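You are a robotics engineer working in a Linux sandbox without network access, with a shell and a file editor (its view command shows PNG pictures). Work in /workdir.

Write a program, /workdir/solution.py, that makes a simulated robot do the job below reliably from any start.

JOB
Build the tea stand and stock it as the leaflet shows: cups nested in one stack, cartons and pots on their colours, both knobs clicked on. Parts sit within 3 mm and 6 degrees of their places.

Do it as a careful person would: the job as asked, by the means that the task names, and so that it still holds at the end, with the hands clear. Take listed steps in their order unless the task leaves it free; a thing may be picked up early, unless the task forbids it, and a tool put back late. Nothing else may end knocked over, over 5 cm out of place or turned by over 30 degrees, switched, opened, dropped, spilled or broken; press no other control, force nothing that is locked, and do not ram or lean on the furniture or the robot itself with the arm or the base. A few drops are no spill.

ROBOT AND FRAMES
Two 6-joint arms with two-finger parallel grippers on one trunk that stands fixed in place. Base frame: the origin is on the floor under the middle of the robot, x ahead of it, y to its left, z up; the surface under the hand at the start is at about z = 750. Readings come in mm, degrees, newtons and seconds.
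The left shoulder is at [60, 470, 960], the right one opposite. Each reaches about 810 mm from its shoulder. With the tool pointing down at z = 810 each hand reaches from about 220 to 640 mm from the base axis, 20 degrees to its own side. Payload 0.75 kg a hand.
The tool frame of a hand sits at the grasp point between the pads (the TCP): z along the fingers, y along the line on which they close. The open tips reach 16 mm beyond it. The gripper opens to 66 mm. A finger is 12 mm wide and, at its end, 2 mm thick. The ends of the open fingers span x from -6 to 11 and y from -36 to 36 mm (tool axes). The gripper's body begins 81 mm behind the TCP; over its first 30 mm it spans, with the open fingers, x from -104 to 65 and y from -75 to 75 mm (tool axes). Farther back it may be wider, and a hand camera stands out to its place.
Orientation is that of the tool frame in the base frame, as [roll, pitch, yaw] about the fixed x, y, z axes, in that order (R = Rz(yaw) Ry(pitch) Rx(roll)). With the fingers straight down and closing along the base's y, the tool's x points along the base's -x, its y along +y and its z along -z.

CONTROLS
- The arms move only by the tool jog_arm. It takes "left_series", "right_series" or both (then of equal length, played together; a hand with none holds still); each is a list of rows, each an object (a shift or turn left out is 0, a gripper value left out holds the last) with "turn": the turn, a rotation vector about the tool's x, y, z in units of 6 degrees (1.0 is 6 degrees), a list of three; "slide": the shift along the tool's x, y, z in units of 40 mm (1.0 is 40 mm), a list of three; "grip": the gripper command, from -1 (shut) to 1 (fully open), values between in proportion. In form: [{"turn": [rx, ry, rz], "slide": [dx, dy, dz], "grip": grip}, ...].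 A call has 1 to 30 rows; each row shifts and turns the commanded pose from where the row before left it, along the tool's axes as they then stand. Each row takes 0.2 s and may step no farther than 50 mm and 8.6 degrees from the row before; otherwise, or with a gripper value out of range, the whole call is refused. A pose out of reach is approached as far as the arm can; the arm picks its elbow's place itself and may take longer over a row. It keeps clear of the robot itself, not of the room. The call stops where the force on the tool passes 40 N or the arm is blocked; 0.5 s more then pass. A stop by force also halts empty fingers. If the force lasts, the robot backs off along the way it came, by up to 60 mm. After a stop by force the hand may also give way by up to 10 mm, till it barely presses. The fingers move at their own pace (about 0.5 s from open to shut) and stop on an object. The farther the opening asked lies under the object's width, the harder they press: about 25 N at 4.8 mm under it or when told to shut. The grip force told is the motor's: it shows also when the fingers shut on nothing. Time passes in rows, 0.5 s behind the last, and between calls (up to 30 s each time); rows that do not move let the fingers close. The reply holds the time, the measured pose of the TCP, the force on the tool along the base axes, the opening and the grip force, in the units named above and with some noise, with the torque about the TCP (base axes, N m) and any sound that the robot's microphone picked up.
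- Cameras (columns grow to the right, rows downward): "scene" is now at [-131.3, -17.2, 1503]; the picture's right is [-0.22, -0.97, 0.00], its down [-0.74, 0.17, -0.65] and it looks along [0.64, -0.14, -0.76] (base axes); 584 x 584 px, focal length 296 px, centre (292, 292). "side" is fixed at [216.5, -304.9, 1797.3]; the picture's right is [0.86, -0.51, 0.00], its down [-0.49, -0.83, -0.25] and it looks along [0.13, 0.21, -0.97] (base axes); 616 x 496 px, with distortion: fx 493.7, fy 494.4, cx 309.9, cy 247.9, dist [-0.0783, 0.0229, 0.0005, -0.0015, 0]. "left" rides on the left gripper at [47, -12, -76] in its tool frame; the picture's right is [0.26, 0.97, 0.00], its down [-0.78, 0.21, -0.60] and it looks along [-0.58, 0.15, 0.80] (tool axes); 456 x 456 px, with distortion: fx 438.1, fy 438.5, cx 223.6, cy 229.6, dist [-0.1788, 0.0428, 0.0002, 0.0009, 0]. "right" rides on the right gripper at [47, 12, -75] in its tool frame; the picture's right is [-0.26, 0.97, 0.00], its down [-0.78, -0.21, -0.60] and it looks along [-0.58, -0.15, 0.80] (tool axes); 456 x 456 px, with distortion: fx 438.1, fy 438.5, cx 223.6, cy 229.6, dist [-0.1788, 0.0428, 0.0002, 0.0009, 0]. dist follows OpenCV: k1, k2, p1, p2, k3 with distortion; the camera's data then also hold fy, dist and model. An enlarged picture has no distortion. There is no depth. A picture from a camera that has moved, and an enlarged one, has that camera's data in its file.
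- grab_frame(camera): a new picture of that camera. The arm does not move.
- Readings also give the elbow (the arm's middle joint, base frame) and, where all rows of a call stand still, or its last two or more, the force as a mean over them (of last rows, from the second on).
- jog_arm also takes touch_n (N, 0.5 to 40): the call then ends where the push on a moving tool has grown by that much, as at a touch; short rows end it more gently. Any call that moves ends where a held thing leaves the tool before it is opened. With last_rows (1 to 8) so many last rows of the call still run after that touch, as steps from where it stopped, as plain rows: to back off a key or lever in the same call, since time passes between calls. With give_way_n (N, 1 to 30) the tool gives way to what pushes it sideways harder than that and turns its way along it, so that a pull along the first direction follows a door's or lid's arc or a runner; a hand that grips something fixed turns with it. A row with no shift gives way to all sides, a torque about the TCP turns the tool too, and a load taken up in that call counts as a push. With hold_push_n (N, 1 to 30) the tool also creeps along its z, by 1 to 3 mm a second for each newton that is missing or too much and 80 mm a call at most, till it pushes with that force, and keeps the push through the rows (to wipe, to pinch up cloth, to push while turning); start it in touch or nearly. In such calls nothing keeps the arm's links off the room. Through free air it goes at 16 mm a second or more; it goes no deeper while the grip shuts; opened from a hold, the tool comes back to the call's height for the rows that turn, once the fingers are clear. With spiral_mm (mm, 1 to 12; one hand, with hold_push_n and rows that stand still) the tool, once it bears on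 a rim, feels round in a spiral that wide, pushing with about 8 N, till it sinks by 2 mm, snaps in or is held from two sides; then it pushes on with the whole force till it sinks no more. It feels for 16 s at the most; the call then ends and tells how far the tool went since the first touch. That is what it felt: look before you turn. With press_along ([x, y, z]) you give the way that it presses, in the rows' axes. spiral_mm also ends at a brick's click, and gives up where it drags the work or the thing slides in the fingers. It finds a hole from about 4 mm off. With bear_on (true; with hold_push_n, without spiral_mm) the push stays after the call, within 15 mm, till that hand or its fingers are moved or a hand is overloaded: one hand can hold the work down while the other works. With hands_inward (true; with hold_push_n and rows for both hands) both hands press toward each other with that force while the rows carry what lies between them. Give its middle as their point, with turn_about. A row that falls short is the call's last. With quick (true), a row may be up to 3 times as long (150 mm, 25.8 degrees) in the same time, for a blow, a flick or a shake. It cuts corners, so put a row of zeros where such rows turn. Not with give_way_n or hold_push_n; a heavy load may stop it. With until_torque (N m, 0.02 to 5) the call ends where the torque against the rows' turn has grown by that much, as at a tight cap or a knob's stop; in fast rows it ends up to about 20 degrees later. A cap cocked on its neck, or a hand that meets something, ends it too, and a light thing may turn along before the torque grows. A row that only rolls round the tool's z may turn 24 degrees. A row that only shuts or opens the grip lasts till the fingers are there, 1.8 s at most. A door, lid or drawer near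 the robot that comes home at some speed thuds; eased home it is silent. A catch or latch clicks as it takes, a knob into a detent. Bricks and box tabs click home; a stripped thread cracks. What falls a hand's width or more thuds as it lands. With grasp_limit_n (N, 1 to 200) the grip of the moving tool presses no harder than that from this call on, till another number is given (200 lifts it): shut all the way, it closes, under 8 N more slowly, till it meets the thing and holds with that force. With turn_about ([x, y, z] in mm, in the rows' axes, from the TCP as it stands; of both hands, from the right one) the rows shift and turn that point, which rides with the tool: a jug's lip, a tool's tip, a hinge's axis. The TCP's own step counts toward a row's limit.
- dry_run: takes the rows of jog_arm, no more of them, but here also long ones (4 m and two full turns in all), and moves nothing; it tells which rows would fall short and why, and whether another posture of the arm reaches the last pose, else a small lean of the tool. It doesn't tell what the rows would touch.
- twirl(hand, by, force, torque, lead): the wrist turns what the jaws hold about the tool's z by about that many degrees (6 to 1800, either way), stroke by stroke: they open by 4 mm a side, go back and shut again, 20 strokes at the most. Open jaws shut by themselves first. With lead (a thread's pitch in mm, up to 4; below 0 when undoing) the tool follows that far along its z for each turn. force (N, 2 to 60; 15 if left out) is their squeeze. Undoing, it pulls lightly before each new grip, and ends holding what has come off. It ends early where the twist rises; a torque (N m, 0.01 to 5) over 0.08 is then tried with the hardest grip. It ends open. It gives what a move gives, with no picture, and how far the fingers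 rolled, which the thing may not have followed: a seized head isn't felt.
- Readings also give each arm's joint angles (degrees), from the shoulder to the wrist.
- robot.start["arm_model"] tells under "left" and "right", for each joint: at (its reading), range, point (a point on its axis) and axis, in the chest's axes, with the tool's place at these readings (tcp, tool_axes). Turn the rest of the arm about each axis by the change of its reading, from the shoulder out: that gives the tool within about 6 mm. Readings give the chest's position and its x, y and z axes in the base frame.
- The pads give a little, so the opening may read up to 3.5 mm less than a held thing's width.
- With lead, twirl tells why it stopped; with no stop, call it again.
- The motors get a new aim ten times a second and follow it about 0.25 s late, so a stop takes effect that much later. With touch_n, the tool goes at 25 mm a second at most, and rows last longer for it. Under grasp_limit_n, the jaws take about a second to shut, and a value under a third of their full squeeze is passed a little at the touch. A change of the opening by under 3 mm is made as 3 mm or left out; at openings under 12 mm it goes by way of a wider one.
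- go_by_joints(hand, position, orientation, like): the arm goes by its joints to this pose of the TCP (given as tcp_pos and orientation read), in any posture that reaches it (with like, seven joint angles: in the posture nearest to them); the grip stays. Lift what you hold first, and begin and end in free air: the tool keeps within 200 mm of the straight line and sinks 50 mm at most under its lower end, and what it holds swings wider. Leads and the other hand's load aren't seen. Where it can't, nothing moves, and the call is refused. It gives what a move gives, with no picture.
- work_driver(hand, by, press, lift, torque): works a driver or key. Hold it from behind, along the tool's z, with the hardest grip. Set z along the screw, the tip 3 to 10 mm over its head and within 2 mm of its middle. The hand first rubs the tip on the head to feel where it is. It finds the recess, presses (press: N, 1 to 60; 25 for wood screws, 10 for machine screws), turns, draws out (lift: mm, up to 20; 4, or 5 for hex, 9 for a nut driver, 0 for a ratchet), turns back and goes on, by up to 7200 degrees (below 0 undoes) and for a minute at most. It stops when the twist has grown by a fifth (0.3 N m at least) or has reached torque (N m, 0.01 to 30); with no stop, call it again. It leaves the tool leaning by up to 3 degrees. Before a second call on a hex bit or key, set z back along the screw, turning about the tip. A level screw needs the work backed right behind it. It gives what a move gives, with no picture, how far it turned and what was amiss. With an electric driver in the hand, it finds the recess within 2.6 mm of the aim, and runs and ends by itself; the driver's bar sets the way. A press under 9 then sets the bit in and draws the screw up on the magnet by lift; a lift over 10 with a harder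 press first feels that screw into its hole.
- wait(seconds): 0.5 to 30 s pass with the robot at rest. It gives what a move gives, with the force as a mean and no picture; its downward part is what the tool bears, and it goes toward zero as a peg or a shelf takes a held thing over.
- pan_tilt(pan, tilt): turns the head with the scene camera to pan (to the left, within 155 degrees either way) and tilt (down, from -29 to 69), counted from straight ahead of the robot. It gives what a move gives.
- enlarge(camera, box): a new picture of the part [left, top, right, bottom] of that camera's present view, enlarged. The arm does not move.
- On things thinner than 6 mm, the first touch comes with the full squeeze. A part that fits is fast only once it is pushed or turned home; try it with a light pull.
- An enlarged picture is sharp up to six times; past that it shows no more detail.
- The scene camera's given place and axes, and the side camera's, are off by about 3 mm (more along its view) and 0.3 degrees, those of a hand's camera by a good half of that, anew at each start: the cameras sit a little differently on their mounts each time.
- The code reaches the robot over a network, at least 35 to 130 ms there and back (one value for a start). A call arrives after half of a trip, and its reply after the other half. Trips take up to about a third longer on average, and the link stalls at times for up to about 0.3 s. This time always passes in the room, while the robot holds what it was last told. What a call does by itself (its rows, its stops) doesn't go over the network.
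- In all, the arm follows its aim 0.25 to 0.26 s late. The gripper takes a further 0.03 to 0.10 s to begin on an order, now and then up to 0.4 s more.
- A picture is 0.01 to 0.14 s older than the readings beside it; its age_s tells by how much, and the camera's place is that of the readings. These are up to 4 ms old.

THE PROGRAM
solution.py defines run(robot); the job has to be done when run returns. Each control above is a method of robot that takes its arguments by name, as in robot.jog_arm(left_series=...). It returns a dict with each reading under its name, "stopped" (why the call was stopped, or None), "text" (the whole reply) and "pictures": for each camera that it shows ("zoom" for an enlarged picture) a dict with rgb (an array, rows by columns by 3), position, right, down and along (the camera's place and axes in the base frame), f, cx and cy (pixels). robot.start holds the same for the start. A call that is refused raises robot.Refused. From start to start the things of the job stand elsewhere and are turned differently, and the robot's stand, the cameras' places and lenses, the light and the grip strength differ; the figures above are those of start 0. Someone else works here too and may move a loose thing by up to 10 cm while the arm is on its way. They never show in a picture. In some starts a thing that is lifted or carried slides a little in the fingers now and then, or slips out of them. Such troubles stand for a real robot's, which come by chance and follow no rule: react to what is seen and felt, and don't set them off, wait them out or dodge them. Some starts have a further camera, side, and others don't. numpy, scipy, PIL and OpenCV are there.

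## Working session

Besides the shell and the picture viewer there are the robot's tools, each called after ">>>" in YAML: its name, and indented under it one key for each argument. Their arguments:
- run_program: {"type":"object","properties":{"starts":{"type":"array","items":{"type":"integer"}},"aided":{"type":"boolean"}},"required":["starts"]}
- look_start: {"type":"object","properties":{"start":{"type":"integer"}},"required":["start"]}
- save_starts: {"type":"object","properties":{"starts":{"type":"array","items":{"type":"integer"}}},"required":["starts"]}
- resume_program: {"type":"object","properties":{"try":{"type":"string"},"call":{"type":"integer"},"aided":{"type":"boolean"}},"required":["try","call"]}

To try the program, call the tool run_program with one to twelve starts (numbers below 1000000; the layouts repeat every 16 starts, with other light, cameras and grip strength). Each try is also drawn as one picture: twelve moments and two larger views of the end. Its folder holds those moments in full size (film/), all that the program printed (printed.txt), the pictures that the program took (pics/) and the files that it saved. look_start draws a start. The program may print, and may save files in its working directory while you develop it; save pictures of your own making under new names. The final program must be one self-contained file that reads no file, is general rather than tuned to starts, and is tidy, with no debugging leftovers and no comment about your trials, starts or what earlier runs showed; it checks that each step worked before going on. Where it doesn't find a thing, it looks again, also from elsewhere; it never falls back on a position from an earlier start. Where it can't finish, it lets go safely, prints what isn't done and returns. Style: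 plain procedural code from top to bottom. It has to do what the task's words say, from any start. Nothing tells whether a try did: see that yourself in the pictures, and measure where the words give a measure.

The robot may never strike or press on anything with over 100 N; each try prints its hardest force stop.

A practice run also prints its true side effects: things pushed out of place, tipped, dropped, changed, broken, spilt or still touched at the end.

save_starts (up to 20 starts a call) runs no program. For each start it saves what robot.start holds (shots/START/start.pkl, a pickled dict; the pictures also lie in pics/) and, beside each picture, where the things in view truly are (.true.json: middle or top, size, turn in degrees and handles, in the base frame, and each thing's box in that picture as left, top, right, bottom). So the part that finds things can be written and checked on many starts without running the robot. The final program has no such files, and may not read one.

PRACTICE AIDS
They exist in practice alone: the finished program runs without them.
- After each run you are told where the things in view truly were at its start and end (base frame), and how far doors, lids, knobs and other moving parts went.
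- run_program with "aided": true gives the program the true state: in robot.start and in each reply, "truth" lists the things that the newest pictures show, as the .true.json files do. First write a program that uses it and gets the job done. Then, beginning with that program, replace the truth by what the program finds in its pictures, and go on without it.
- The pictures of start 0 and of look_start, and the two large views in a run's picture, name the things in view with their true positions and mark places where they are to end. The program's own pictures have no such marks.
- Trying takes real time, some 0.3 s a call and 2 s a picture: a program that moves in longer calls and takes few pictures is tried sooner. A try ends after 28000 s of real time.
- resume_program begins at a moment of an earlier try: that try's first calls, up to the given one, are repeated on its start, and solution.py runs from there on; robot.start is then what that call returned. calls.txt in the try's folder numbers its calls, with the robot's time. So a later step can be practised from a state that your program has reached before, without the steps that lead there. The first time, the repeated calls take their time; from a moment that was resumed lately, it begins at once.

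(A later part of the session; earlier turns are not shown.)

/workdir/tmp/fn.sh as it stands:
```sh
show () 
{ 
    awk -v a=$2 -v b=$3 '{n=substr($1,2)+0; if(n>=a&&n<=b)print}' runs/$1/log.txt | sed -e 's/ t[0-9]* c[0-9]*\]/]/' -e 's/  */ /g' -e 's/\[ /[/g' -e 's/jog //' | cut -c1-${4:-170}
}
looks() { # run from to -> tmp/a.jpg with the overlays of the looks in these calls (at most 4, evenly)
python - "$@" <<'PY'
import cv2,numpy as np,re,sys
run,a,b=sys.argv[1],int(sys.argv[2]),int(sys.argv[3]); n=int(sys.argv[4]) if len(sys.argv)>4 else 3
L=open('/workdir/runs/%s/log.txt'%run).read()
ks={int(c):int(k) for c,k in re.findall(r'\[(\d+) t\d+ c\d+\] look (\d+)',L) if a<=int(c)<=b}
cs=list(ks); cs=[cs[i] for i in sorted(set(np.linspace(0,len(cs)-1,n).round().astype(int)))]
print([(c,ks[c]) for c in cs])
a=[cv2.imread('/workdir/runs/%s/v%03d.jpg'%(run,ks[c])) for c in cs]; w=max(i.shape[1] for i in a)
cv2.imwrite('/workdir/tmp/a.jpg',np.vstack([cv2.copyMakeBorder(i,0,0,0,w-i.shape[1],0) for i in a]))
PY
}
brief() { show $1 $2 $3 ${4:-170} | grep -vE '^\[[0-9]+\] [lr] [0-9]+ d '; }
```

```bash
cd /workdir && . tmp/fn.sh; looks 037_start24 113 165 4; show 037_start24 103 126 200; show 037_start24 216 243 200; show 037_start24 353 367 200
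```

```text
[(113, 20), (126, 26), (147, 28), (165, 31)]
[103] look 19 s0.95 r0.94 l1.00 corr 1.0 
[104] l 1 d [-0.7 3.5 0.2] mv [-3.2 2.3 -4.6] off [-1.1 -4.9 -2.6] w 66.0 F [6 -2 1] 
[105] l 1 d [2.5 1.1 0.1] mv [1.8 1.1 -1.4] off [-1.8 -5. -4. ] w 66.0 F [5 -2 1] 
[106] l 1 d [-2.4 0.7 -15.9] mv [0.3 -0.1 -10. ] off [0.8 -5.9 2. ] w 66.0 F [1 -1 4] 
[107] l 1 d [-0.1 0.1 -5.2] mv [-0.6 0.6 -5.9] off [0.3 -5.4 1.3] w 66.0 F [-2 1 3] 
[108] l 1 d [0.2 -0.4 -4.2] mv [-0.1 0.1 -3.6] off [-0.1 -4.9 1.8] w 66.0 F [0 -1 4] 
[109] l 1 d [0.5 -0.4 -1.9] mv [-0.5 0.2 -3.1] off [-1. -4.2 0.6] w 66.0 F [-2 1 3] 
[110] l 1 d [1.2 -0.7 0. ] mv [1.2 -1.3 -0.3] off [-1.1 -5. 0.2] w 66.0 F [-2 1 2] 
[113] look 20 s0.95 r0.92 l0.95 corr 0.5 
[114] l 1 d [-1.2 0.5 -8.2] mv [0.6 0.1 -6.5] off [0.6 -5.5 1.9] w 66.0 F [2 0 3] 
[115] l 1 d [-1. 0.4 -3.5] mv [-2. 0.7 -4.3] off [-0.4 -5.1 1.1] w 66.0 F [-3 1 2] 
[116] l 1 d [0.6 -0.2 -3.3] mv [-1.7 0.3 -4.7] off [-2.6 -4.5 -0.3] w 66.0 F [-8 2 2] 
[117] l 1 d [2.5 -0.6 0.1] mv [3. -0.6 -1. ] off [-2.2 -4.7 -1.4] w 66.0 F [4 -2 2] 
[118] grasp off [0.1 0. -3.4] w 56.1
[119] l 1 d [2.7 -0.2 46. ] mv [-1.9 0.8 34.8] off [-6.5 -3.2 -12.6] w 55.9 F [1 -1 -5] 
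[120] l 1 d [0. -0. 5.3] mv [0.8 -0.4 5.3] off [-5.8 -3.6 -12.6] w 55.9 F [1 -1 -6] 
[123] look 21 s0.91 r0.52 l0.56 corr 0.4 SLIDE [-5.9 -0.7 -0.3 -0.4 -2.1 -0. ] 0.12[2, 11, 16] at POOR [('cup 4', (0.12), 240)]
[123] look 22 s0.92 r0.57 l0.62 corr 0.4 slip [0.2 0.5 -0.1 0.5 -0.1 0. ] 0.25[8, 36, 24] at POOR [('cup 4', (0.25), 274)]
[123] look 23 s0.97 r0.98 l0.97 corr 0.4 slip [0. 0. 0. -0. 0. 0.] 0.00[0, 0, 0] at 
[123] PICK cup 4 False 55.9
[126] look 24 s0.91 r0.50 l0.00 corr 0.0 SLIDE [-6.5 0.2 -1.4 0.1 0.8 -0. ] 0.11[3, 12, 0] at POOR [('cup 4', (0.11), 141)]
[126] look 25 s0.92 r0.56 l0.00 corr 0.0 slip [0.3 0.2 -0.3 0.1 -0.7 -0. ] 0.27[8, 37, 0] at POOR [('cup 4', (0.27), 166)]
[126] look 26 s0.97 r0.97 l0.00 corr 0.0 slip [0. -0. -0. 0. -0. -0.] 0.00[0, 0, 0] at 
[126] SETBACK
[216] look 40 s0.96 r0.93 l0.86 corr 1.6 slip [0.1 0. 0.1 0. -0.2 0. ] 0.75[35, 64, 62] at [5.03 0.37 46.54 0.27 -1.38 0.16] 
[217] l 1 d [-2.4 2.5 0.1] mv [-4.9 3.9 -4.1] off [0.2 -1.2 7. ] w 55.9 F [-11 9 0] [-3.39 -0.56 42.42 0.07 0.6 -0.07]
[218] l 1 d [2.3 -1.5 -0.1] mv [1.4 -0.9 0.1] off [-0.7 -0.6 7.2] w 55.9 F [-10 9 0] [-1.64 -0.16 42.54 0.07 0.5 -0.08]
[219] l 1 d [0.9 -0.6 -0. ] mv [1.1 -2.2 0. ] off [-0.6 -2.1 7.1] w 55.9 F [-5 5 0] [1.45 -1.1 42.54 -0.09 -0.2 -0.02]
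[220] l 1 d [-0.2 0.9 -11.4] mv [2.1 -1.8 -5.6] off [1.6 -4.9 12.8] w 55.9 F [0 0 2] [5.01 -0.84 36.91 -0.03 -0.9 -0. ]
[220] lower 17.0 False [5.01 -0.84 36.91 -0.03 -0.9 -0. ]
[220] ENTER (0, 0) [5.01 -0.84 36.91 -0.03 -0.9 -0. ]
[221] l 1 d [0.2 -0.2 9.3] mv [-2.3 1.9 -0.6] off [-0.8 -2.7 2.9] w 55.9 F [2 -1 -1] [1.04 -1.17 36.32 -0.08 -0. -0.07]
[224] look 41 s0.96 r0.94 l0.83 corr 0.7 slip [0.1 -0.2 0.3 -0.2 -0.1 0. ] 0.67[37, 69, 39] at [0.78 -1.55 37.37 -0.28 -0.09 -0.05] 
[225] l 1 d [2.9 -2.5 20.2] mv [1.6 -1.4 11.9] off [-2.1 -1.6 -5.4] w 55.9 F [-2 1 -4] [2.87 -1.31 49.28 -0.21 -0.08 -0.02]
[228] look 42 s0.96 r0.94 l0.84 corr 0.6 slip [0. -0. -0.1 -0. 0. -0. ] 0.69[35, 64, 47] at [3.46 -1.01 49.49 -0.21 -0.12 -0.04] 
[229] l 1 d [-1.7 2.9 0. ] mv [-0.7 0.5 2.6] off [-1.1 -4. -2.8] w 55.9 F [12 -12 -1] [3.15 -1.11 52.1 -0.18 -0.63 -0.09]
[230] l 1 d [-1. 2.4 0.1] mv [0. 2.5 0.1] off [-0. -3.9 -2.6] w 55.9 F [10 -10 -2] [0.91 1.2 52.16 0.3 -0.2 -0.14]
[231] l 1 d [-2.1 1.2 -21.2] mv [-3.1 2.4 -13.7] off [-1. -2.6 4.8] w 55.9 F [-5 5 -1] [-3.24 0.63 38.48 0.24 -0. -0.05]
[232] l 1 d [1.1 -1.5 -9.7] mv [2.9 -3.2 -2.9] off [0.6 -4.4 11.5] w 55.9 F [-1 1 2] [2.34 0.31 35.57 0.11 -1.11 -0.03]
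[233] l 1 d [-1.5 1.4 -8.3] mv [-1.1 1.3 -9.1] off [1. -4.5 10.7] w 55.9 F [2 0 3] [0.55 0.48 26.46 0.14 -1.02 -0.12]
[234] l 1 d [-0.3 -0.1 -4.3] mv [0.4 -0.6 -3.1] off [1.7 -5. 11.9] w 55.9 F [2 0 4] [1.27 0.36 23.37 0.14 -1.02 -0.1 ]
[235] l 1 d [-0.8 0.5 -3. ] mv [-1.4 0.3 -3.8] off [1.1 -5.1 11. ] w 55.9 F [-2 0 2] [-0.41 -0.63 19.51 -0.07 -0.62 0.01]
[236] l 1 d [0.6 0. -2.5] mv [-0.2 0.4 -2.8] off [0.3 -4.7 10.6] w 55.9 F [-3 3 2] [-1.06 -0.4 16.69 0.03 -0.42 -0.09]
[236] lower 17.0 True [-1.06 -0.4 16.69 0.03 -0.42 -0.09]
[239] look 43 s0.96 r0.94 l0.84 corr 0.6 slip [0.1 -0.1 -0. -0.1 -0.1 0. ] 0.65[29, 81, 42] at [-1.09 -0.66 15.97 -0.08 -0.47 -0.05] 
[240] l 1 d [0.6 -0.2 -2.4] mv [1.7 -0.5 -1.9] off [1.2 -5.2 11.2] w 55.9 F [2 -1 2] [1.01 0.29 14.07 0.06 -0.97 -0.09]
[241] l 1 d [-0.9 0.5 -1.6] mv [-0.8 0.8 -3. ] off [1.3 -4.8 9.8] w 55.9 F [2 -3 2] [-0.23 0.29 11.08 0.07 -0.87 -0.06]
[241] lower 10.5 True [-0.23 0.29 11.08 0.07 -0.87 -0.06]
[242] l 1 d [-0.1 -0.2 -2.5] mv [0.5 -0.4 -0.4] off [1.9 -5.1 11.9] w 55.9 F [1 0 4] [0.63 0.41 10.69 0.08 -1.07 -0.04]
[242] lower 3.5 False [0.63 0.41 10.69 0.08 -1.07 -0.04]
[242] ENTER (0, 0) [0.63 0.41 10.69 0.08 -1.07 -0.04]
[243] l 1 d [0.2 -0.1 8.4] mv [-2.6 2.4 0.1] off [-0.8 -2.4 3.6] w 55.9 F [-7 6 0] [-4.01 0.18 10.79 0.03 -0.07 -0.12]
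[353] look 63 s0.95 r0.98 l0.98 corr 0.4 
[354] l 1 d [1.9 7. 0.3] mv [1.7 6.4 0.3] off [-2.1 -7.5 8.3] w 66.0 F [-8 2 0] 
[355] l 1 d [-0.4 -0. -15.2] mv [4.6 -0.9 -11. ] off [2.8 -8.7 12.5] w 66.0 F [1 1 3] 
[356] l 1 d [-3.8 0.9 -10. ] mv [-3.3 1. -8.4] off [3.2 -8.6 14.1] w 66.0 F [1 0 4] 
[357] l 1 d [7.1 -1.4 56.7] mv [-1. -0.1 41.2] off [-4.5 -6.6 -1.2] w 66.0 F [0 0 -6] 
[357] PICK cup 3 False 66.0
[357] CARRY False
[357] PLAN cup cup 3 left cost 1.5 at [0. 0. 58.] w58 along [-0. -0.01 -1. ]
[359] l 1 d [-3.9 -6.5 2.8] mv [-0.7 -4. 3.9] off [-0.8 -4. 0.8] w 66.0 F [4 -2 -3] 
[360] l 7 d [-2.5 -3.8 -34.4] mv [2.3 -5.1 -22.3] off [3.9 -5.8 13. ] w 66.0 F [1 0 4] 
[363] look 64 s0.94 r0.98 l0.95 corr 0.3 
[364] l 1 d [-4.2 6. 0.4] mv [-6.3 2.6 -0.6] off [2. -8.8 12. ] w 66.0 F [-1 0 2] 
[365] l 1 d [1.9 3. 0.1] mv [0.7 1.7 -0.5] off [0.9 -10.3 11.5] w 66.0 F [2 -1 2] 
[366] l 1 d [0.1 0.5 -16.5] mv [1.6 2.3 -15.1] off [2.3 -8.8 12.9] w 66.0 F [0 0 3] 
[367] l 1 d [6.7 -1.2 55.8] mv [-1. 1.3 43. ] off [-5. -5.6 0.2] w 66.0 F [0 0 -5] 
[367] PICK cup 3 False 66.0
[367] CARRY False
[367] PLAN cup cup 2 left cost 1.5 at [0. 0. 58.] w58 along [0. -0.01 -1. ]
```

View /workdir/tmp/a.jpg

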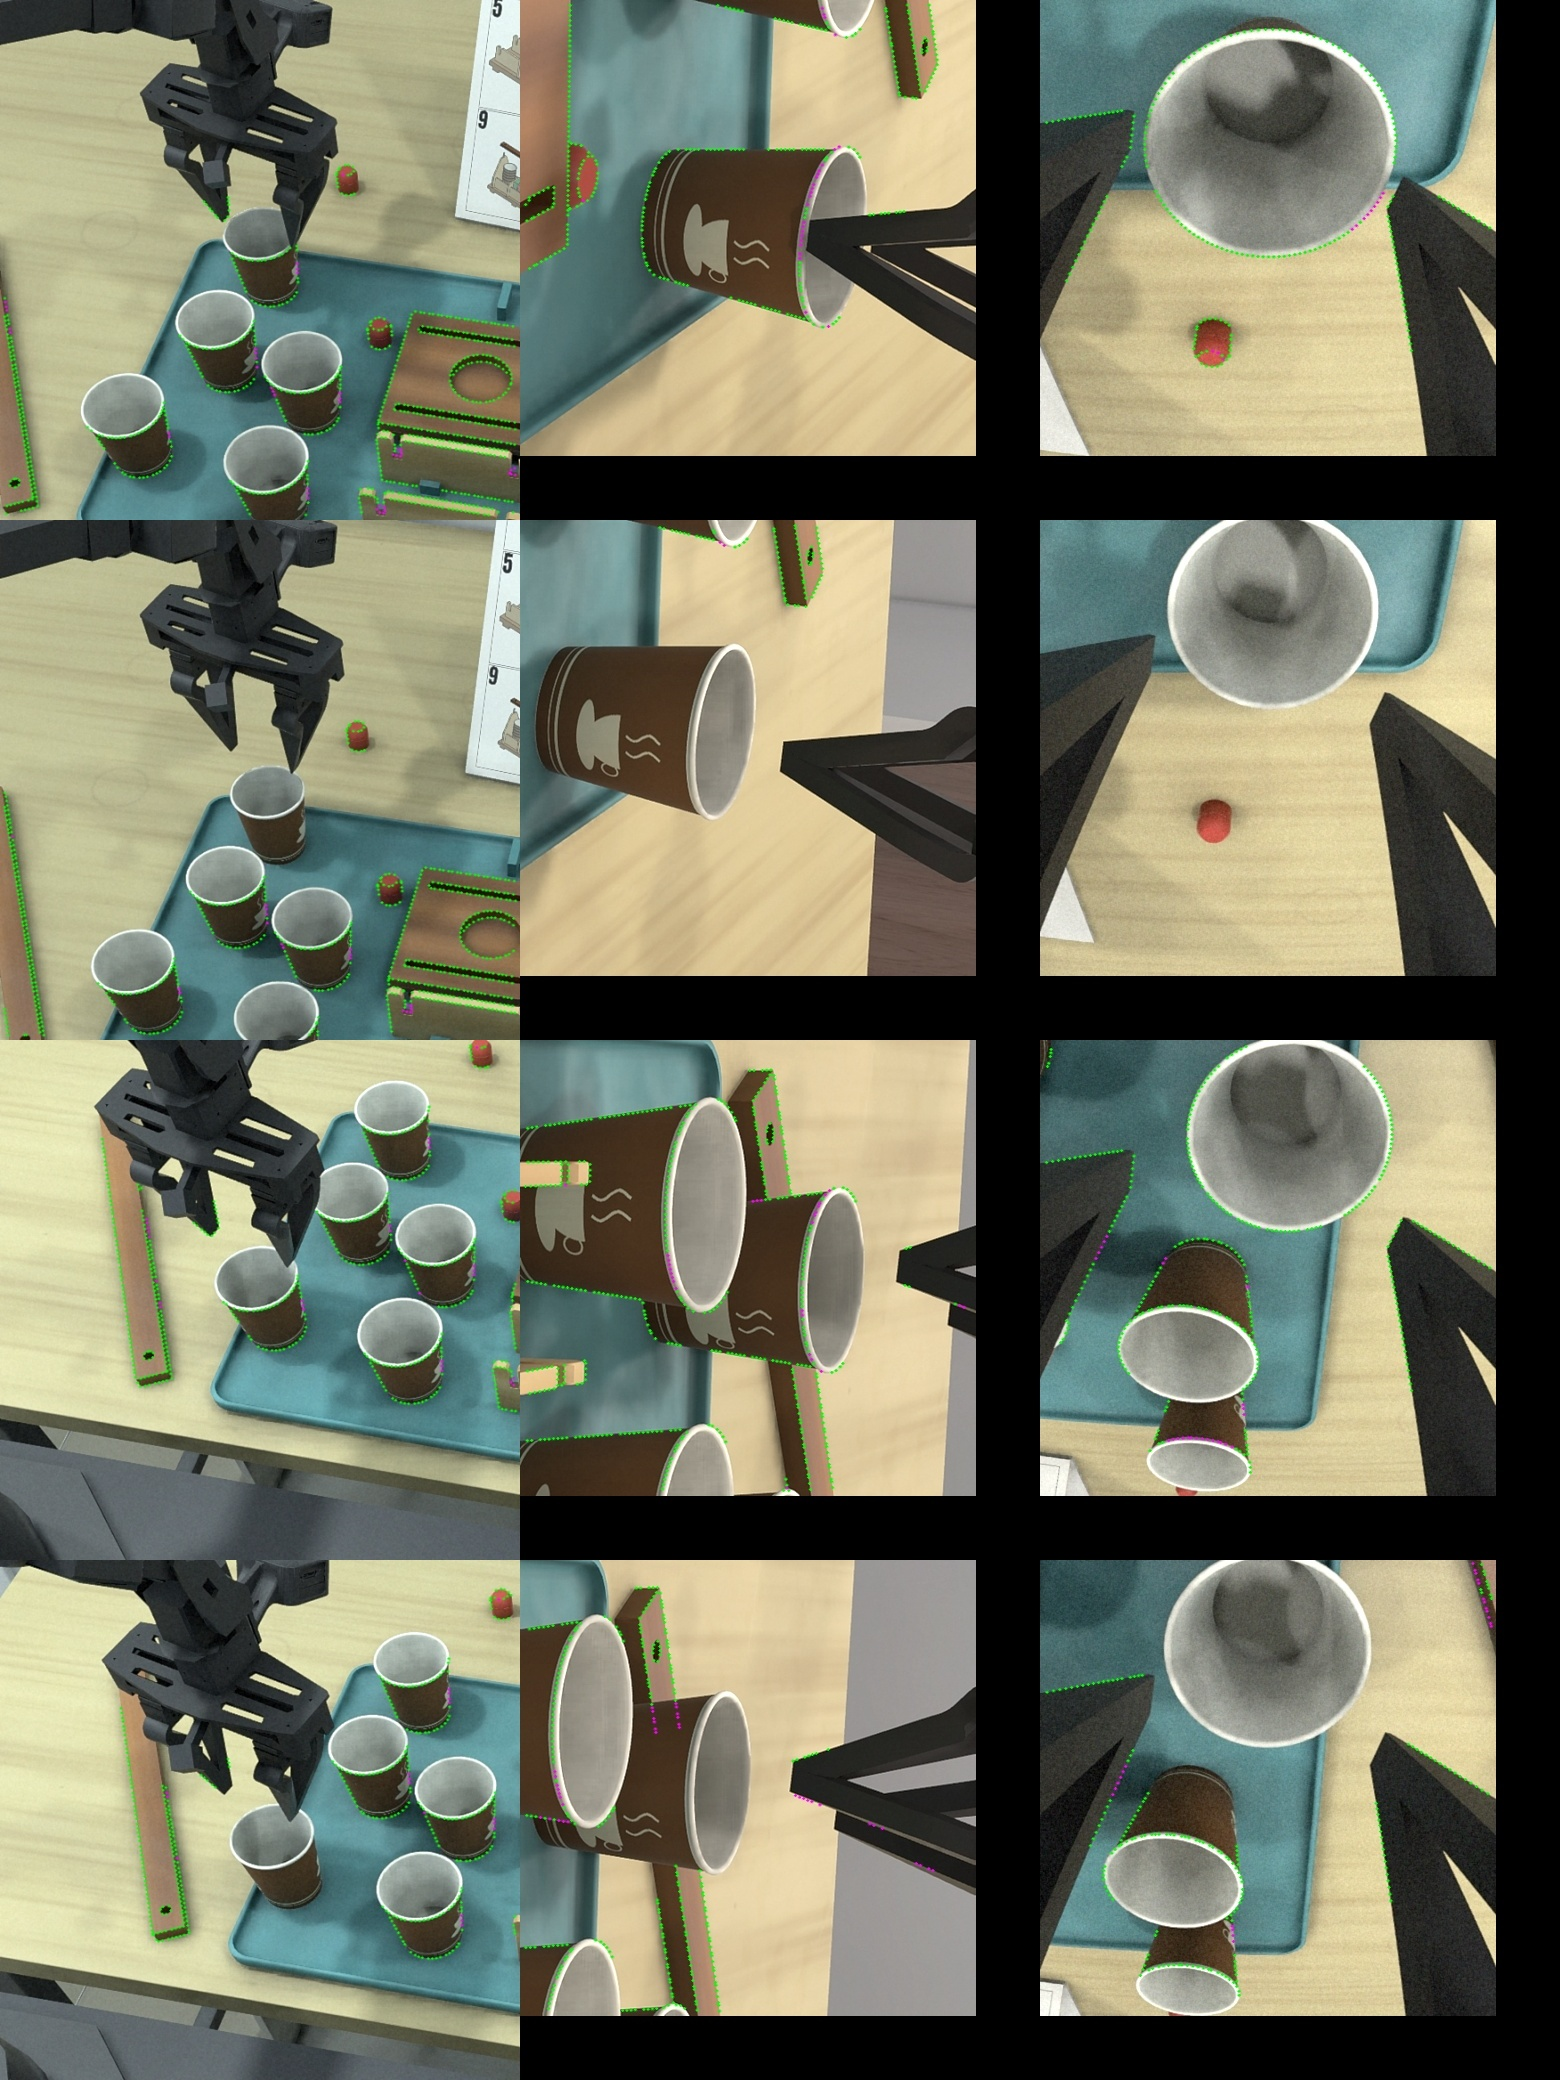

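```bash
cd /workdir && cat > tmp/sl.py <<'E'
import re,sys,glob,numpy as np
np.set_printoptions(precision=1,suppress=True,linewidth=200)
def rows(run):
    R=[]
    for l in open(run+'/log.txt'):
        m=re.match(r'\[(\d+) .*jog (\w) (\d+) d \[(.*?)\] mv \[(.*?)\] off \[(.*?)\] w (\S+) F \[(.*?)\]',l)
        if m:
            f=lambda s:np.array(s.split(),float)
            R.append((int(m[1]),m[2],int(m[3]),f(m[4]),f(m[5]),f(m[6]),float(m[7]),f(m[8])))
    return R
if __name__=='__main__':
  for run in sorted(sum([glob.glob('runs/%s*'%p) for p in sys.argv[1:]],[])):
    R=rows(run)
    for h in 'lr':
        D=[r for r in R if r[1]==h and r[2]==1 and r[4][2]<-4 and r[3][2]<-3]
        U=[r for r in R if r[1]==h and r[2]==1 and r[4][2]>4 and r[3][2]>3]
        if len(D)<5: continue
        s=np.array([r[5][2] for r in D]);F=np.array([r[7][2] for r in D])
        su=np.array([r[5][2] for r in U]);Fu=np.array([r[7][2] for r in U])
        print(run[5:],h,len(D),'down slack',np.percentile(s,(2,16,50,84,98)),'F',np.percentile(F,(2,16,50,84,98)),'| up',np.percentile(su,(16,50,84)),'F',np.percentile(Fu,(16,50,84)))
E
python tmp/sl.py 036 037
```

```text
036_start17 r 67 down slack [-30.5 -17.1  -8.3  -3.1   2.5] F [-4.   0.6  3.   5.   7.7] | up [-36.8 -31.8 -26.6] F [-6.5 -6.  -5. ]
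036_start18 l 51 down slack [-2.3  4.8  6.8  8.   8.5] F [2. 3. 3. 4. 5.] | up [-18.1 -14.1  -9.4] F [-6. -6. -5.]
036_start18 r 165 down slack [-6.9  0.5  3.2  4.1  4.7] F [1. 2. 3. 4. 4.] | up [-17.2 -14.6 -10.8] F [-6. -5. -4.]
036_start19 l 156 down slack [-7.1  0.9  4.   5.5  8.5] F [0.1 2.  3.  4.  4. ] | up [-17.1 -12.9  -9.3] F [-5. -5. -4.]
036_start19 r 100 down slack [-4.8  3.3  5.1  6.   7.4] F [2. 3. 4. 4. 5.] | up [-19.6 -14.   -9.8] F [-7. -6. -5.]
036_start20 l 71 down slack [-14.2  -2.    4.7   6.7   7.5] F [-2.6  1.   3.   4.   5. ] | up [-20.4 -19.4 -12. ] F [-7. -6. -5.]
036_start20 r 8 down slack [-0.4  3.5  5.1  5.6  5.9] F [1.3 3.  3.  4.  4. ] | up [-18.9 -16.  -14.1] F [-6.  -6.  -5.5]
036_start23 l 72 down slack [-10.4   1.4   4.    5.5   6.4] F [0.  2.  3.  4.  4.6] | up [-18.6 -16.1 -11. ] F [-6. -5. -4.]
036_start23 r 180 down slack [-11.   -0.5   3.8  45.1  55. ] F [-5.  0.  3.  4.  6.] | up [-19.3 -12.6  39.6] F [-6. -5. -3.]
036_start24 l 26 down slack [-0.9  1.6  4.2  4.7  5.6] F [0.5 2.  3.  4.  5. ] | up [-18.8 -17.4 -11.2] F [-6.6 -5.  -4.4]
036_start24 r 25 down slack [-2.4  1.   4.3  5.5  6.6] F [-2.   1.8  3.   4.   4. ] | up [-13.3 -11.2  -9.9] F [-6. -5. -3.]
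036_start25 l 124 down slack [-7.3 -0.8  4.3  5.8  6.8] F [-0.5  2.   3.   4.   5. ] | up [-17.6 -14.9 -11.8] F [-6. -5. -4.]
036_start25 r 79 down slack [-8.5  2.6  3.9  6.2  7.2] F [1. 2. 3. 4. 4.] | up [-19.4 -13.8  -8.5] F [-6. -5. -5.]
036_start26 l 34 down slack [-9.3  2.5  5.1  6.3  7.1] F [1.3 3.  4.  4.  4. ] | up [-21.1 -17.9 -12.4] F [-6. -5. -4.]
036_start26 r 142 down slack [-6.6  3.4  5.   6.   7.1] F [0.8 2.  3.  4.  4.2] | up [-18.5 -14.4 -10.3] F [-6.  -5.  -4.1]
036_start28 l 84 down slack [-7.7  1.8  5.2  6.7  7.1] F [1.7 2.  3.  4.  5. ] | up [-17.9 -16.7 -13.2] F [-6.  -5.  -4.4]
036_start28 r 165 down slack [-11.1  -0.3   3.7   4.9   6.2] F [0.3 2.  3.  4.  4. ] | up [-19.6 -17.2 -12.3] F [-6. -5. -5.]
036_start31 l 108 down slack [-5.7  0.5  4.1  5.2  5.8] F [0.1 2.  3.  4.  4. ] | up [-20.1 -17.9 -12. ] F [-6. -6. -5.]
036_start31 r 129 down slack [-12.3   0.2   3.3   4.3   5.9] F [1. 2. 3. 4. 5.] | up [-19.9 -15.6  -8.2] F [-6. -5. -4.]
037_start17 l 50 down slack [-10.    3.9   6.7   8.1   9.3] F [1.  2.8 3.  4.  5. ] | up [-18.1 -15.4  -3.2] F [-6.  -5.5 -5. ]
037_start24 l 105 down slack [-2.7  0.1  7.6 11.2 15.3] F [1.  2.  3.  4.  4.9] | up [-17.8  -6.7   0.7] F [-6. -5. -4.]
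037_start26 l 48 down slack [-7.2 -4.8  1.4  9.5 12.8] F [2.  3.  4.  4.  5.1] | up [-24.8 -16.5 -12.4] F [-6.  -5.5 -4. ]
```

```bash
cd /workdir && cat > tmp/sl2.py <<'E'
import sys;sys.path.insert(0,'tmp')
from sl import *
R=rows('runs/'+sys.argv[1]); h=sys.argv[2]
print(' '.join('%d:%.0f'%(r[0],r[5][2]-(r[7][2]-3)/0.5) for r in R if r[1]==h and abs(r[4][2])>4))
E
python tmp/sl2.py 037_start24 l; echo; python tmp/sl2.py 037_start26 l; echo;  python tmp/sl2.py 036_start28 l | cut -c1-1200
```

```text
1:-5 13:0 24:12 26:6 29:-3 32:-1 51:0 56:1 57:-3 58:-0 62:0 66:-4 67:-3 71:-6 72:-1 73:-2 78:-3 79:-3 92:5 93:4 98:-1 99:2 100:2 104:1 106:0 107:1 114:2 115:3 116:2 119:3 120:5 127:3 128:5 130:5 131:3 136:3 137:2 142:-1 143:9 144:4 149:3 150:2 151:2 157:2 162:15 172:7 173:3 174:7 175:3 182:14 187:14 188:12 189:10 194:6 195:8 196:8 202:6 207:14 211:11 212:16 213:11 217:13 220:15 225:9 231:13 233:11 247:10 260:8 271:9 285:12 298:8 303:9 304:10 305:12 311:10 312:11 313:11 314:8 319:8 320:7 325:17 332:17 333:11 334:15 341:11 344:14 349:15 350:14 355:12 356:12 357:17 360:11 366:13 367:16 369:13 370:12 376:13 377:17 379:14 380:16 385:8 386:8 387:8 388:9 393:9 398:19 402:18 403:29 404:19 405:-0 410:-3 411:-2 414:-2 415:-0 416:-2 417:-3 422:-4 423:-5 428:-2 430:-5 434:-1 436:-3 437:-4 444:-4 448:-2 449:-2 453:1 454:5 455:1 459:8 461:1 462:1 463:3 466:2 467:2 468:-0 477:-3 478:-3 483:-4 485:2 486:2 490:2 491:2 497:3 498:0 501:10 505:6 506:18 507:4 514:-0 515:3 516:3 517:4 518:3 522:5 529:5 534:6 535:3 542:3 547:8 551:9 552:18 553:7 558:10 559:9 560:11 563:8 564:8 565:12 566:9 575:6 580:1 581:6 582:9 588:6 589:7 590:9 591:9 596:8 597:6 601:15 605:13 606:30 607:4 611:23 613:13 614:13 619:19 625:12 626:8 627:10 631:15 636:14 640:11 641:17 642:20 646:10 650:12 655:6 659:11 660:15 665:11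 669:27 671:11 672:7 673:5 677:11 678:13 683:10 687:10 693:17 697:10 698:13 699:14 705:10 710:4

1:-6 13:4 23:17 26:12 29:-10 33:2 50:2 55:4 56:5 59:6 63:3 71:8 72:6 76:4 77:10 78:13 82:10 83:10 84:10 85:10 93:6 112:-2 113:2 118:-1 119:7 120:4 124:8 125:8 126:8 127:8 128:7 133:8 139:13 143:15 144:22 145:15 146:-7 150:-5 151:-7 153:-7 154:-5 160:-17 161:-17 166:-11 167:-2 168:-5 174:-9 175:-5 179:-7 180:-9 182:4 183:4 187:2 189:-2 190:-5 194:-4 195:-4 196:-2 197:-2 198:-3 207:-8 208:-9 214:-9 216:-1 217:-1 223:-4 224:-5 228:-6 229:-8 232:2 233:4 237:1 238:2 239:-1 243:2 245:1 246:0 247:-1 249:0 250:0 251:0 261:-4 262:-7 267:-6 270:4 274:7 276:1 277:-0 278:-2 284:-2 285:-7 288:16 292:5 295:4 296:4 300:4 303:6 304:5 309:6 310:7 311:4 312:5 321:0 322:-2 328:-3 329:-1 330:1

1:-5 13:19 15:-4 19:2 719:4 724:7 725:5 726:6 732:6 733:5 734:5 735:5 740:1 741:0 745:1 747:9 748:2 752:-0 757:3 758:6 759:5 760:3 761:5 787:-1 788:-4 794:-2 796:7 800:9 801:5 802:7 803:6 809:7 810:6 811:5 815:10 819:7 820:11 821:6 828:8 829:6 830:6 839:-0 840:1 845:-2 846:-1 847:4 919:7 925:6 926:6 927:4 929:6 933:3 934:6 938:2 939:5 943:2 944:13 945:4 949:5 950:7 960:1 961:-4 966:-2 967:-2 968:2 1029:8 1033:5 1034:4 1035:4 1042:4 1043:4 1047:12 1051:7 1052:11 1053:5 1057:1 1058:7 1059:5 1060:7 1071:0 1072:0 1077:-0 1078:-3 1079:2 1138:6 1142:3 1143:6 1146:3 1150:6 1151:5 1155:3 1160:3 1161:11 1162:6 1166:2 1167:2 1169:5 1170:6 1181:-1 1182:-1 1187:-1 1188:1 1189:4 1247:3 1252:4 1253:2 1255:3 1259:2 1260:2 1264:-1 1265:-4 1269:-2 1270:3 1271:7 1275:7 1276:7 1277:4 1278:3 1288:2 1289:0 1294:-0 1295:-1 1296:1 1424:7 1429:5 1430:2 1431:7 1433:4 1437:5 1438:5 1439:6 1444:5 1445:7 1449:2 1450:12 1451:3 1455:19 1457:-8 1458:-16 1465:-10 1466:-6 1467:-3 1478:7 1479:3 1492:5 1493:6 1503:-4 1504:-4 1510:17 1511:-1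 1512:4 1654:1 1658:1 1659:3 1667:5 1668:4 1671:2 1674:-1 1675:-1 1679:-1 1681:3 1682:7 1687:3 1688:1 1689:5 1698:2 1699:2 1704:-2 1706:-1 1707:2 1776:-3 1781:0 1782:4 1783:4 1785
```

```bash
cd /workdir && . tmp/fn.sh; show 037_start26 124 183 170 | grep -v look; awk '$1>=139 && $1<=162' runs/037_start26/joints.txt
```

```text
[124] l 1 d [-2.1 4.6 0.1] mv [-2.7 6.1 -4.4] off [1.4 -3.7 3.5] w 66.0 F [3 0 1] 
[125] l 1 d [0.2 -0.9 -12.6] mv [-0. -1.3 -6.2] off [1.3 -4. 9.7] w 66.0 F [2 -3 4] 
[126] l 1 d [0. 0.2 -9.7] mv [0.3 0. -9.5] off [1.6 -4.1 9.9] w 66.0 F [0 -1 4] 
[127] l 1 d [-0.1 -0.1 -5.5] mv [1.1 -0.6 -4.8] off [2.7 -4.5 10.5] w 66.0 F [1 -1 4] 
[128] l 1 d [-0.9 0.3 -3.3] mv [0. 0.1 -4.5] off [3.6 -4.7 9.3] w 66.0 F [2 -2 4] 
[129] l 1 d [-0.7 0.2 -2.8] mv [-1. 0.6 -3.5] off [3.3 -4.3 8.6] w 66.0 F [2 -1 4] 
[133] l 1 d [-0. -0.2 -7.5] mv [-0.7 0.3 -7.7] off [2.7 -3.6 8.3] w 66.0 F [0 -2 3] 
[134] l 1 d [0.7 -0.6 -4. ] mv [0.7 -1.4 -3.2] off [2.7 -4.3 9.1] w 66.0 F [1 -2 4] 
[135] l 1 d [-0.1 0.7 -2.5] mv [0.4 -0.1 -2.6] off [3.1 -5.1 9.1] w 66.0 F [1 -1 4] 
[136] l 1 d [-0.3 0.6 -2. ] mv [-0.7 0.9 -1.9] off [2.7 -4.8 9.1] w 66.0 F [1 0 4] 
[137] l 1 d [0.4 -0.3 -1.3] mv [-0.1 0.4 -2.5] off [2.2 -4.1 7.9] w 66.0 F [-1 0 4] 
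[138] grasp off [-0.7 1.3 -1.9] w 54.9
[139] l 1 d [3.9 -2.1 53.1] mv [-0.5 0.6 42.5] off [-2.2 -0.9 -3. ] w 54.9 F [1 0 -5] 
[142] PICK cup 5 True 54.9
[143] l 3 d [-2.4 -1.2 60.4] mv [-3.8 0.6 60.1] off [-3.6 0.6 -3. ] w 54.9 F [0 1 -6] [-183.89 136.44 72.42 0.49 -1.63 -15.55]
[144] l 22 d [28.1 -228.4 32.6] mv [32.1 -225.1 42.8] off [-0.9 2.5 7.5] w 54.9 F [-14 15 -4] [-2.89 1.83 115. 0.72 -0.54 -0.59]
[145] l 1 d [0.9 -0.8 -30. ] mv [3.6 -3. -20.5] off [1.8 0.3 17. ] w 54.9 F [2 -1 4] [2.53 2.44 94.52 0.87 -1.25 -0.49]
[146] l 1 d [-1.8 -0.3 -20. ] mv [-1.9 -0.7 -21.7] off [-0.1 -0.4 -4.7] w 54.9 F [2 -1 4] [0.69 -0.27 72.79 0.05 -0.41 -0.08]
[150] l 1 d [-0.7 0.9 -14.8] mv [-1.6 1.2 -15.1] off [-1. -0.1 -5. ] w 54.9 F [2 -1 3] [-2.71 -0.7 57.44 -0.1 0.45 0.02]
[151] l 1 d [0.6 0. -10.9] mv [0.8 -0.5 -12.9] off [-0.8 -0.6 -7.1] w 54.9 F [0 0 3] [-2.34 -0.44 44.57 -0.08 0.94 0.02]
[152] l 1 d [1. -0.7 0. ] mv [1.3 -0.4 -2.5] off [-0.5 -0.3 -9.6] w 54.9 F [5 -4 4] [-0.67 0.49 42.07 0.17 0.53 0.06]
[152] lower 51.5 True [-0.67 0.49 42.07 0.17 0.53 0.06]
[153] l 1 d [-1.7 1.7 -31.5] mv [-1.3 1.1 -26.7] off [-0.1 -0.9 -4.9] w 54.9 F [1 0 4] [-3.43 0.28 15.32 0.12 1.52 0.1 ]
[154] l 1 d [-0.9 0.8 -17.1] mv [1.1 -0.5 -13.4] off [1.9 -2.2 -1.1] w 54.9 F [2 -2 5] [-2.06 0.92 1.94 0.29 1.31 0.09]
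[155] l 1 d [-0.9 0.5 -7.2] mv [0.3 -0.5 -3.5] off [3.1 -3.2 2.6] w 55.5 F [2 -2 6] [-1.27 0.68 -1.57 0.19 1.11 0.14]
[155] lower -1.0 True [-1.27 0.68 -1.57 0.19 1.11 0.14]
[155] ENTER (0, 0) [-1.27 0.68 -1.57 0.19 1.11 0.14]
[158] SEAT True
[158] release [2.09 1.72 -1.49 0.19 0.01 0.07]
[160] l 1 d [2.1 -2.4 41.1] mv [-5.4 4.7 7.5] off [-4.1 3.4 -31.3] w 66.0 F [8 -8 -4] 
[161] l 1 d [-0.7 0.5 20.8] mv [0.3 -0.1 21.1] off [-3.1 2.9 -31. ] w 66.0 F [2 0 -4] 
[164] AFTER True [0.3 0.33 -0.04 -0.23 0.29 0. ]
[164] CARRY True
[164] FILL 10 cup True
[164] PLAN cup cup 3 left cost 2.1 at [0. 0. 58.] w58 along [-0.77 -0.2 -0.6 ]
[166] l 1 d [-3.2 2.5 4. ] mv [-2.8 3. 8.3] off [-2.7 2.9 -24.8] w 66.0 F [-2 4 -4] 
[167] l 17 d [-147.9 226.2 -3.6] mv [-147.4 220.4 8.4] off [-2.6 -2.5 -16.2] w 66.0 F [12 -4 -4] 
[168] l 2 d [0.1 0.1 -55.7] mv [0.2 -1.3 -42.6] off [-2.5 -3.8 -3.3] w 66.0 F [2 0 4] 
[172] l 1 d [2.9 3.3 -0. ] mv [-0.8 3.4 -3.5] off [-6.3 -3.7 -6.8] w 66.0 F [-11 3 3] 
[173] l 1 d [3.8 -0. 0. ] mv [4.4 -0.2 0.2] off [-5.7 -3.9 -6.7] w 66.0 F [-12 5 2] 
[174] l 1 d [-1.6 0.5 -14.1] mv [-0.2 0. -14.1] off [-4.3 -4.3 -6.7] w 66.0 F [-7 2 4] 
[175] l 1 d [-1.1 0.3 -8.3] mv [-1.3 0.1 -8.8] off [-4.5 -4.4 -7.2] w 66.0 F [-7 2 2] 
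[179] l 1 d [0.2 0.1 -10.2] mv [-0.7 0.1 -9.6] off [-5.4 -4.4 -6.7] w 66.0 F [-10 2 3] 
[180] l 1 d [1.5 -0.1 -6.3] mv [1. -0.3 -6.8] off [-6. -4.6 -7.2] w 66.0 F [-11 4 4] 
[181] grasp off [0.4 -0.1 -5.3] w 54.6
[182] l 1 d [-0.2 -0.1 40.2] mv [0.1 0.5 33.1] off [-4.7 -3.8 -14.1] w 54.6 F [10 -4 -6] 
[183] l 1 d [0.1 -0.2 6.9] mv [-1.1 0.4 6.7] off [-5.9 -3.2 -14.3] w 54.6 F [4 -1 -6] 
139 l -21.95 34.76 91.2 -32.91 34.61 62.66 0.02 -5.11 -1.33 6.26 5.22 -7.12 0.09 -0.15 -0.48 0.87 0.36 -1.2
143 l -21.93 28.47 88.0 -27.28 43.14 55.85 0.02 -6.29 -3.21 5.62 8.53 -6.81 -0.02 0.24 -0.99 0.67 0.39 -1.26
144 l -44.92 59.47 25.89 -0.75 66.11 1.31 -22.99 31.0 -62.11 26.53 22.98 -54.54 0.02 1.56 -1.68 -0.42 0.67 -0.68
145 l -44.94 60.03 28.99 -0.59 61.74 1.25 -0.02 0.56 3.1 0.17 -4.37 -0.06 0.04 1.03 0.9 -0.64 -0.67 -0.48
146 l -44.94 60.71 31.59 -1.21 59.3 0.84 -0.0 0.68 2.6 -0.62 -2.44 -0.41 0.04 0.35 -1.7 -0.02 1.77 -0.07
150 l -44.95 61.07 33.59 -1.26 57.64 0.79 -0.01 0.36 2.0 -0.05 -1.66 -0.04 0.06 0.38 -1.77 0.06 1.66 -0.0
151 l -44.94 62.26 33.63 -1.26 56.91 0.83 0.02 1.19 0.04 -0.0 -0.74 0.04 0.05 -0.19 -0.99 0.17 1.17 -0.02
152 l -44.96 62.36 34.06 -0.97 55.97 0.75 -0.02 0.09 0.43 0.29 -0.94 -0.08 0.07 -0.22 -1.42 -0.05 1.67 0.07
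153 l -44.97 63.97 35.82 -1.02 53.6 0.73 -0.01 1.61 1.76 -0.05 -2.37 -0.02 0.08 -0.29 -0.44 -0.04 0.89 0.14
154 l -44.98 64.92 36.65 -0.86 51.62 0.73 -0.01 0.95 0.83 0.16 -1.98 0.0 0.09 -0.19 -0.14 -0.26 1.25 0.18
155 l -44.97 65.14 36.95 -0.95 50.89 0.71 0.01 0.23 0.3 -0.09 -0.73 -0.02 0.08 0.04 -0.02 -0.27 1.45 0.22
160 l -44.97 64.79 35.56 -1.14 55.07 0.54 -0.0 -0.31 -1.64 -0.09 4.66 -0.16 0.06 -1.89 -1.72 -0.04 1.36 0.3
161 l -44.97 63.71 33.58 -1.03 58.02 0.52 0.0 -1.07 -1.98 0.1 2.95 -0.02 0.04 -1.82 -1.8 -0.11 1.39 0.23
```

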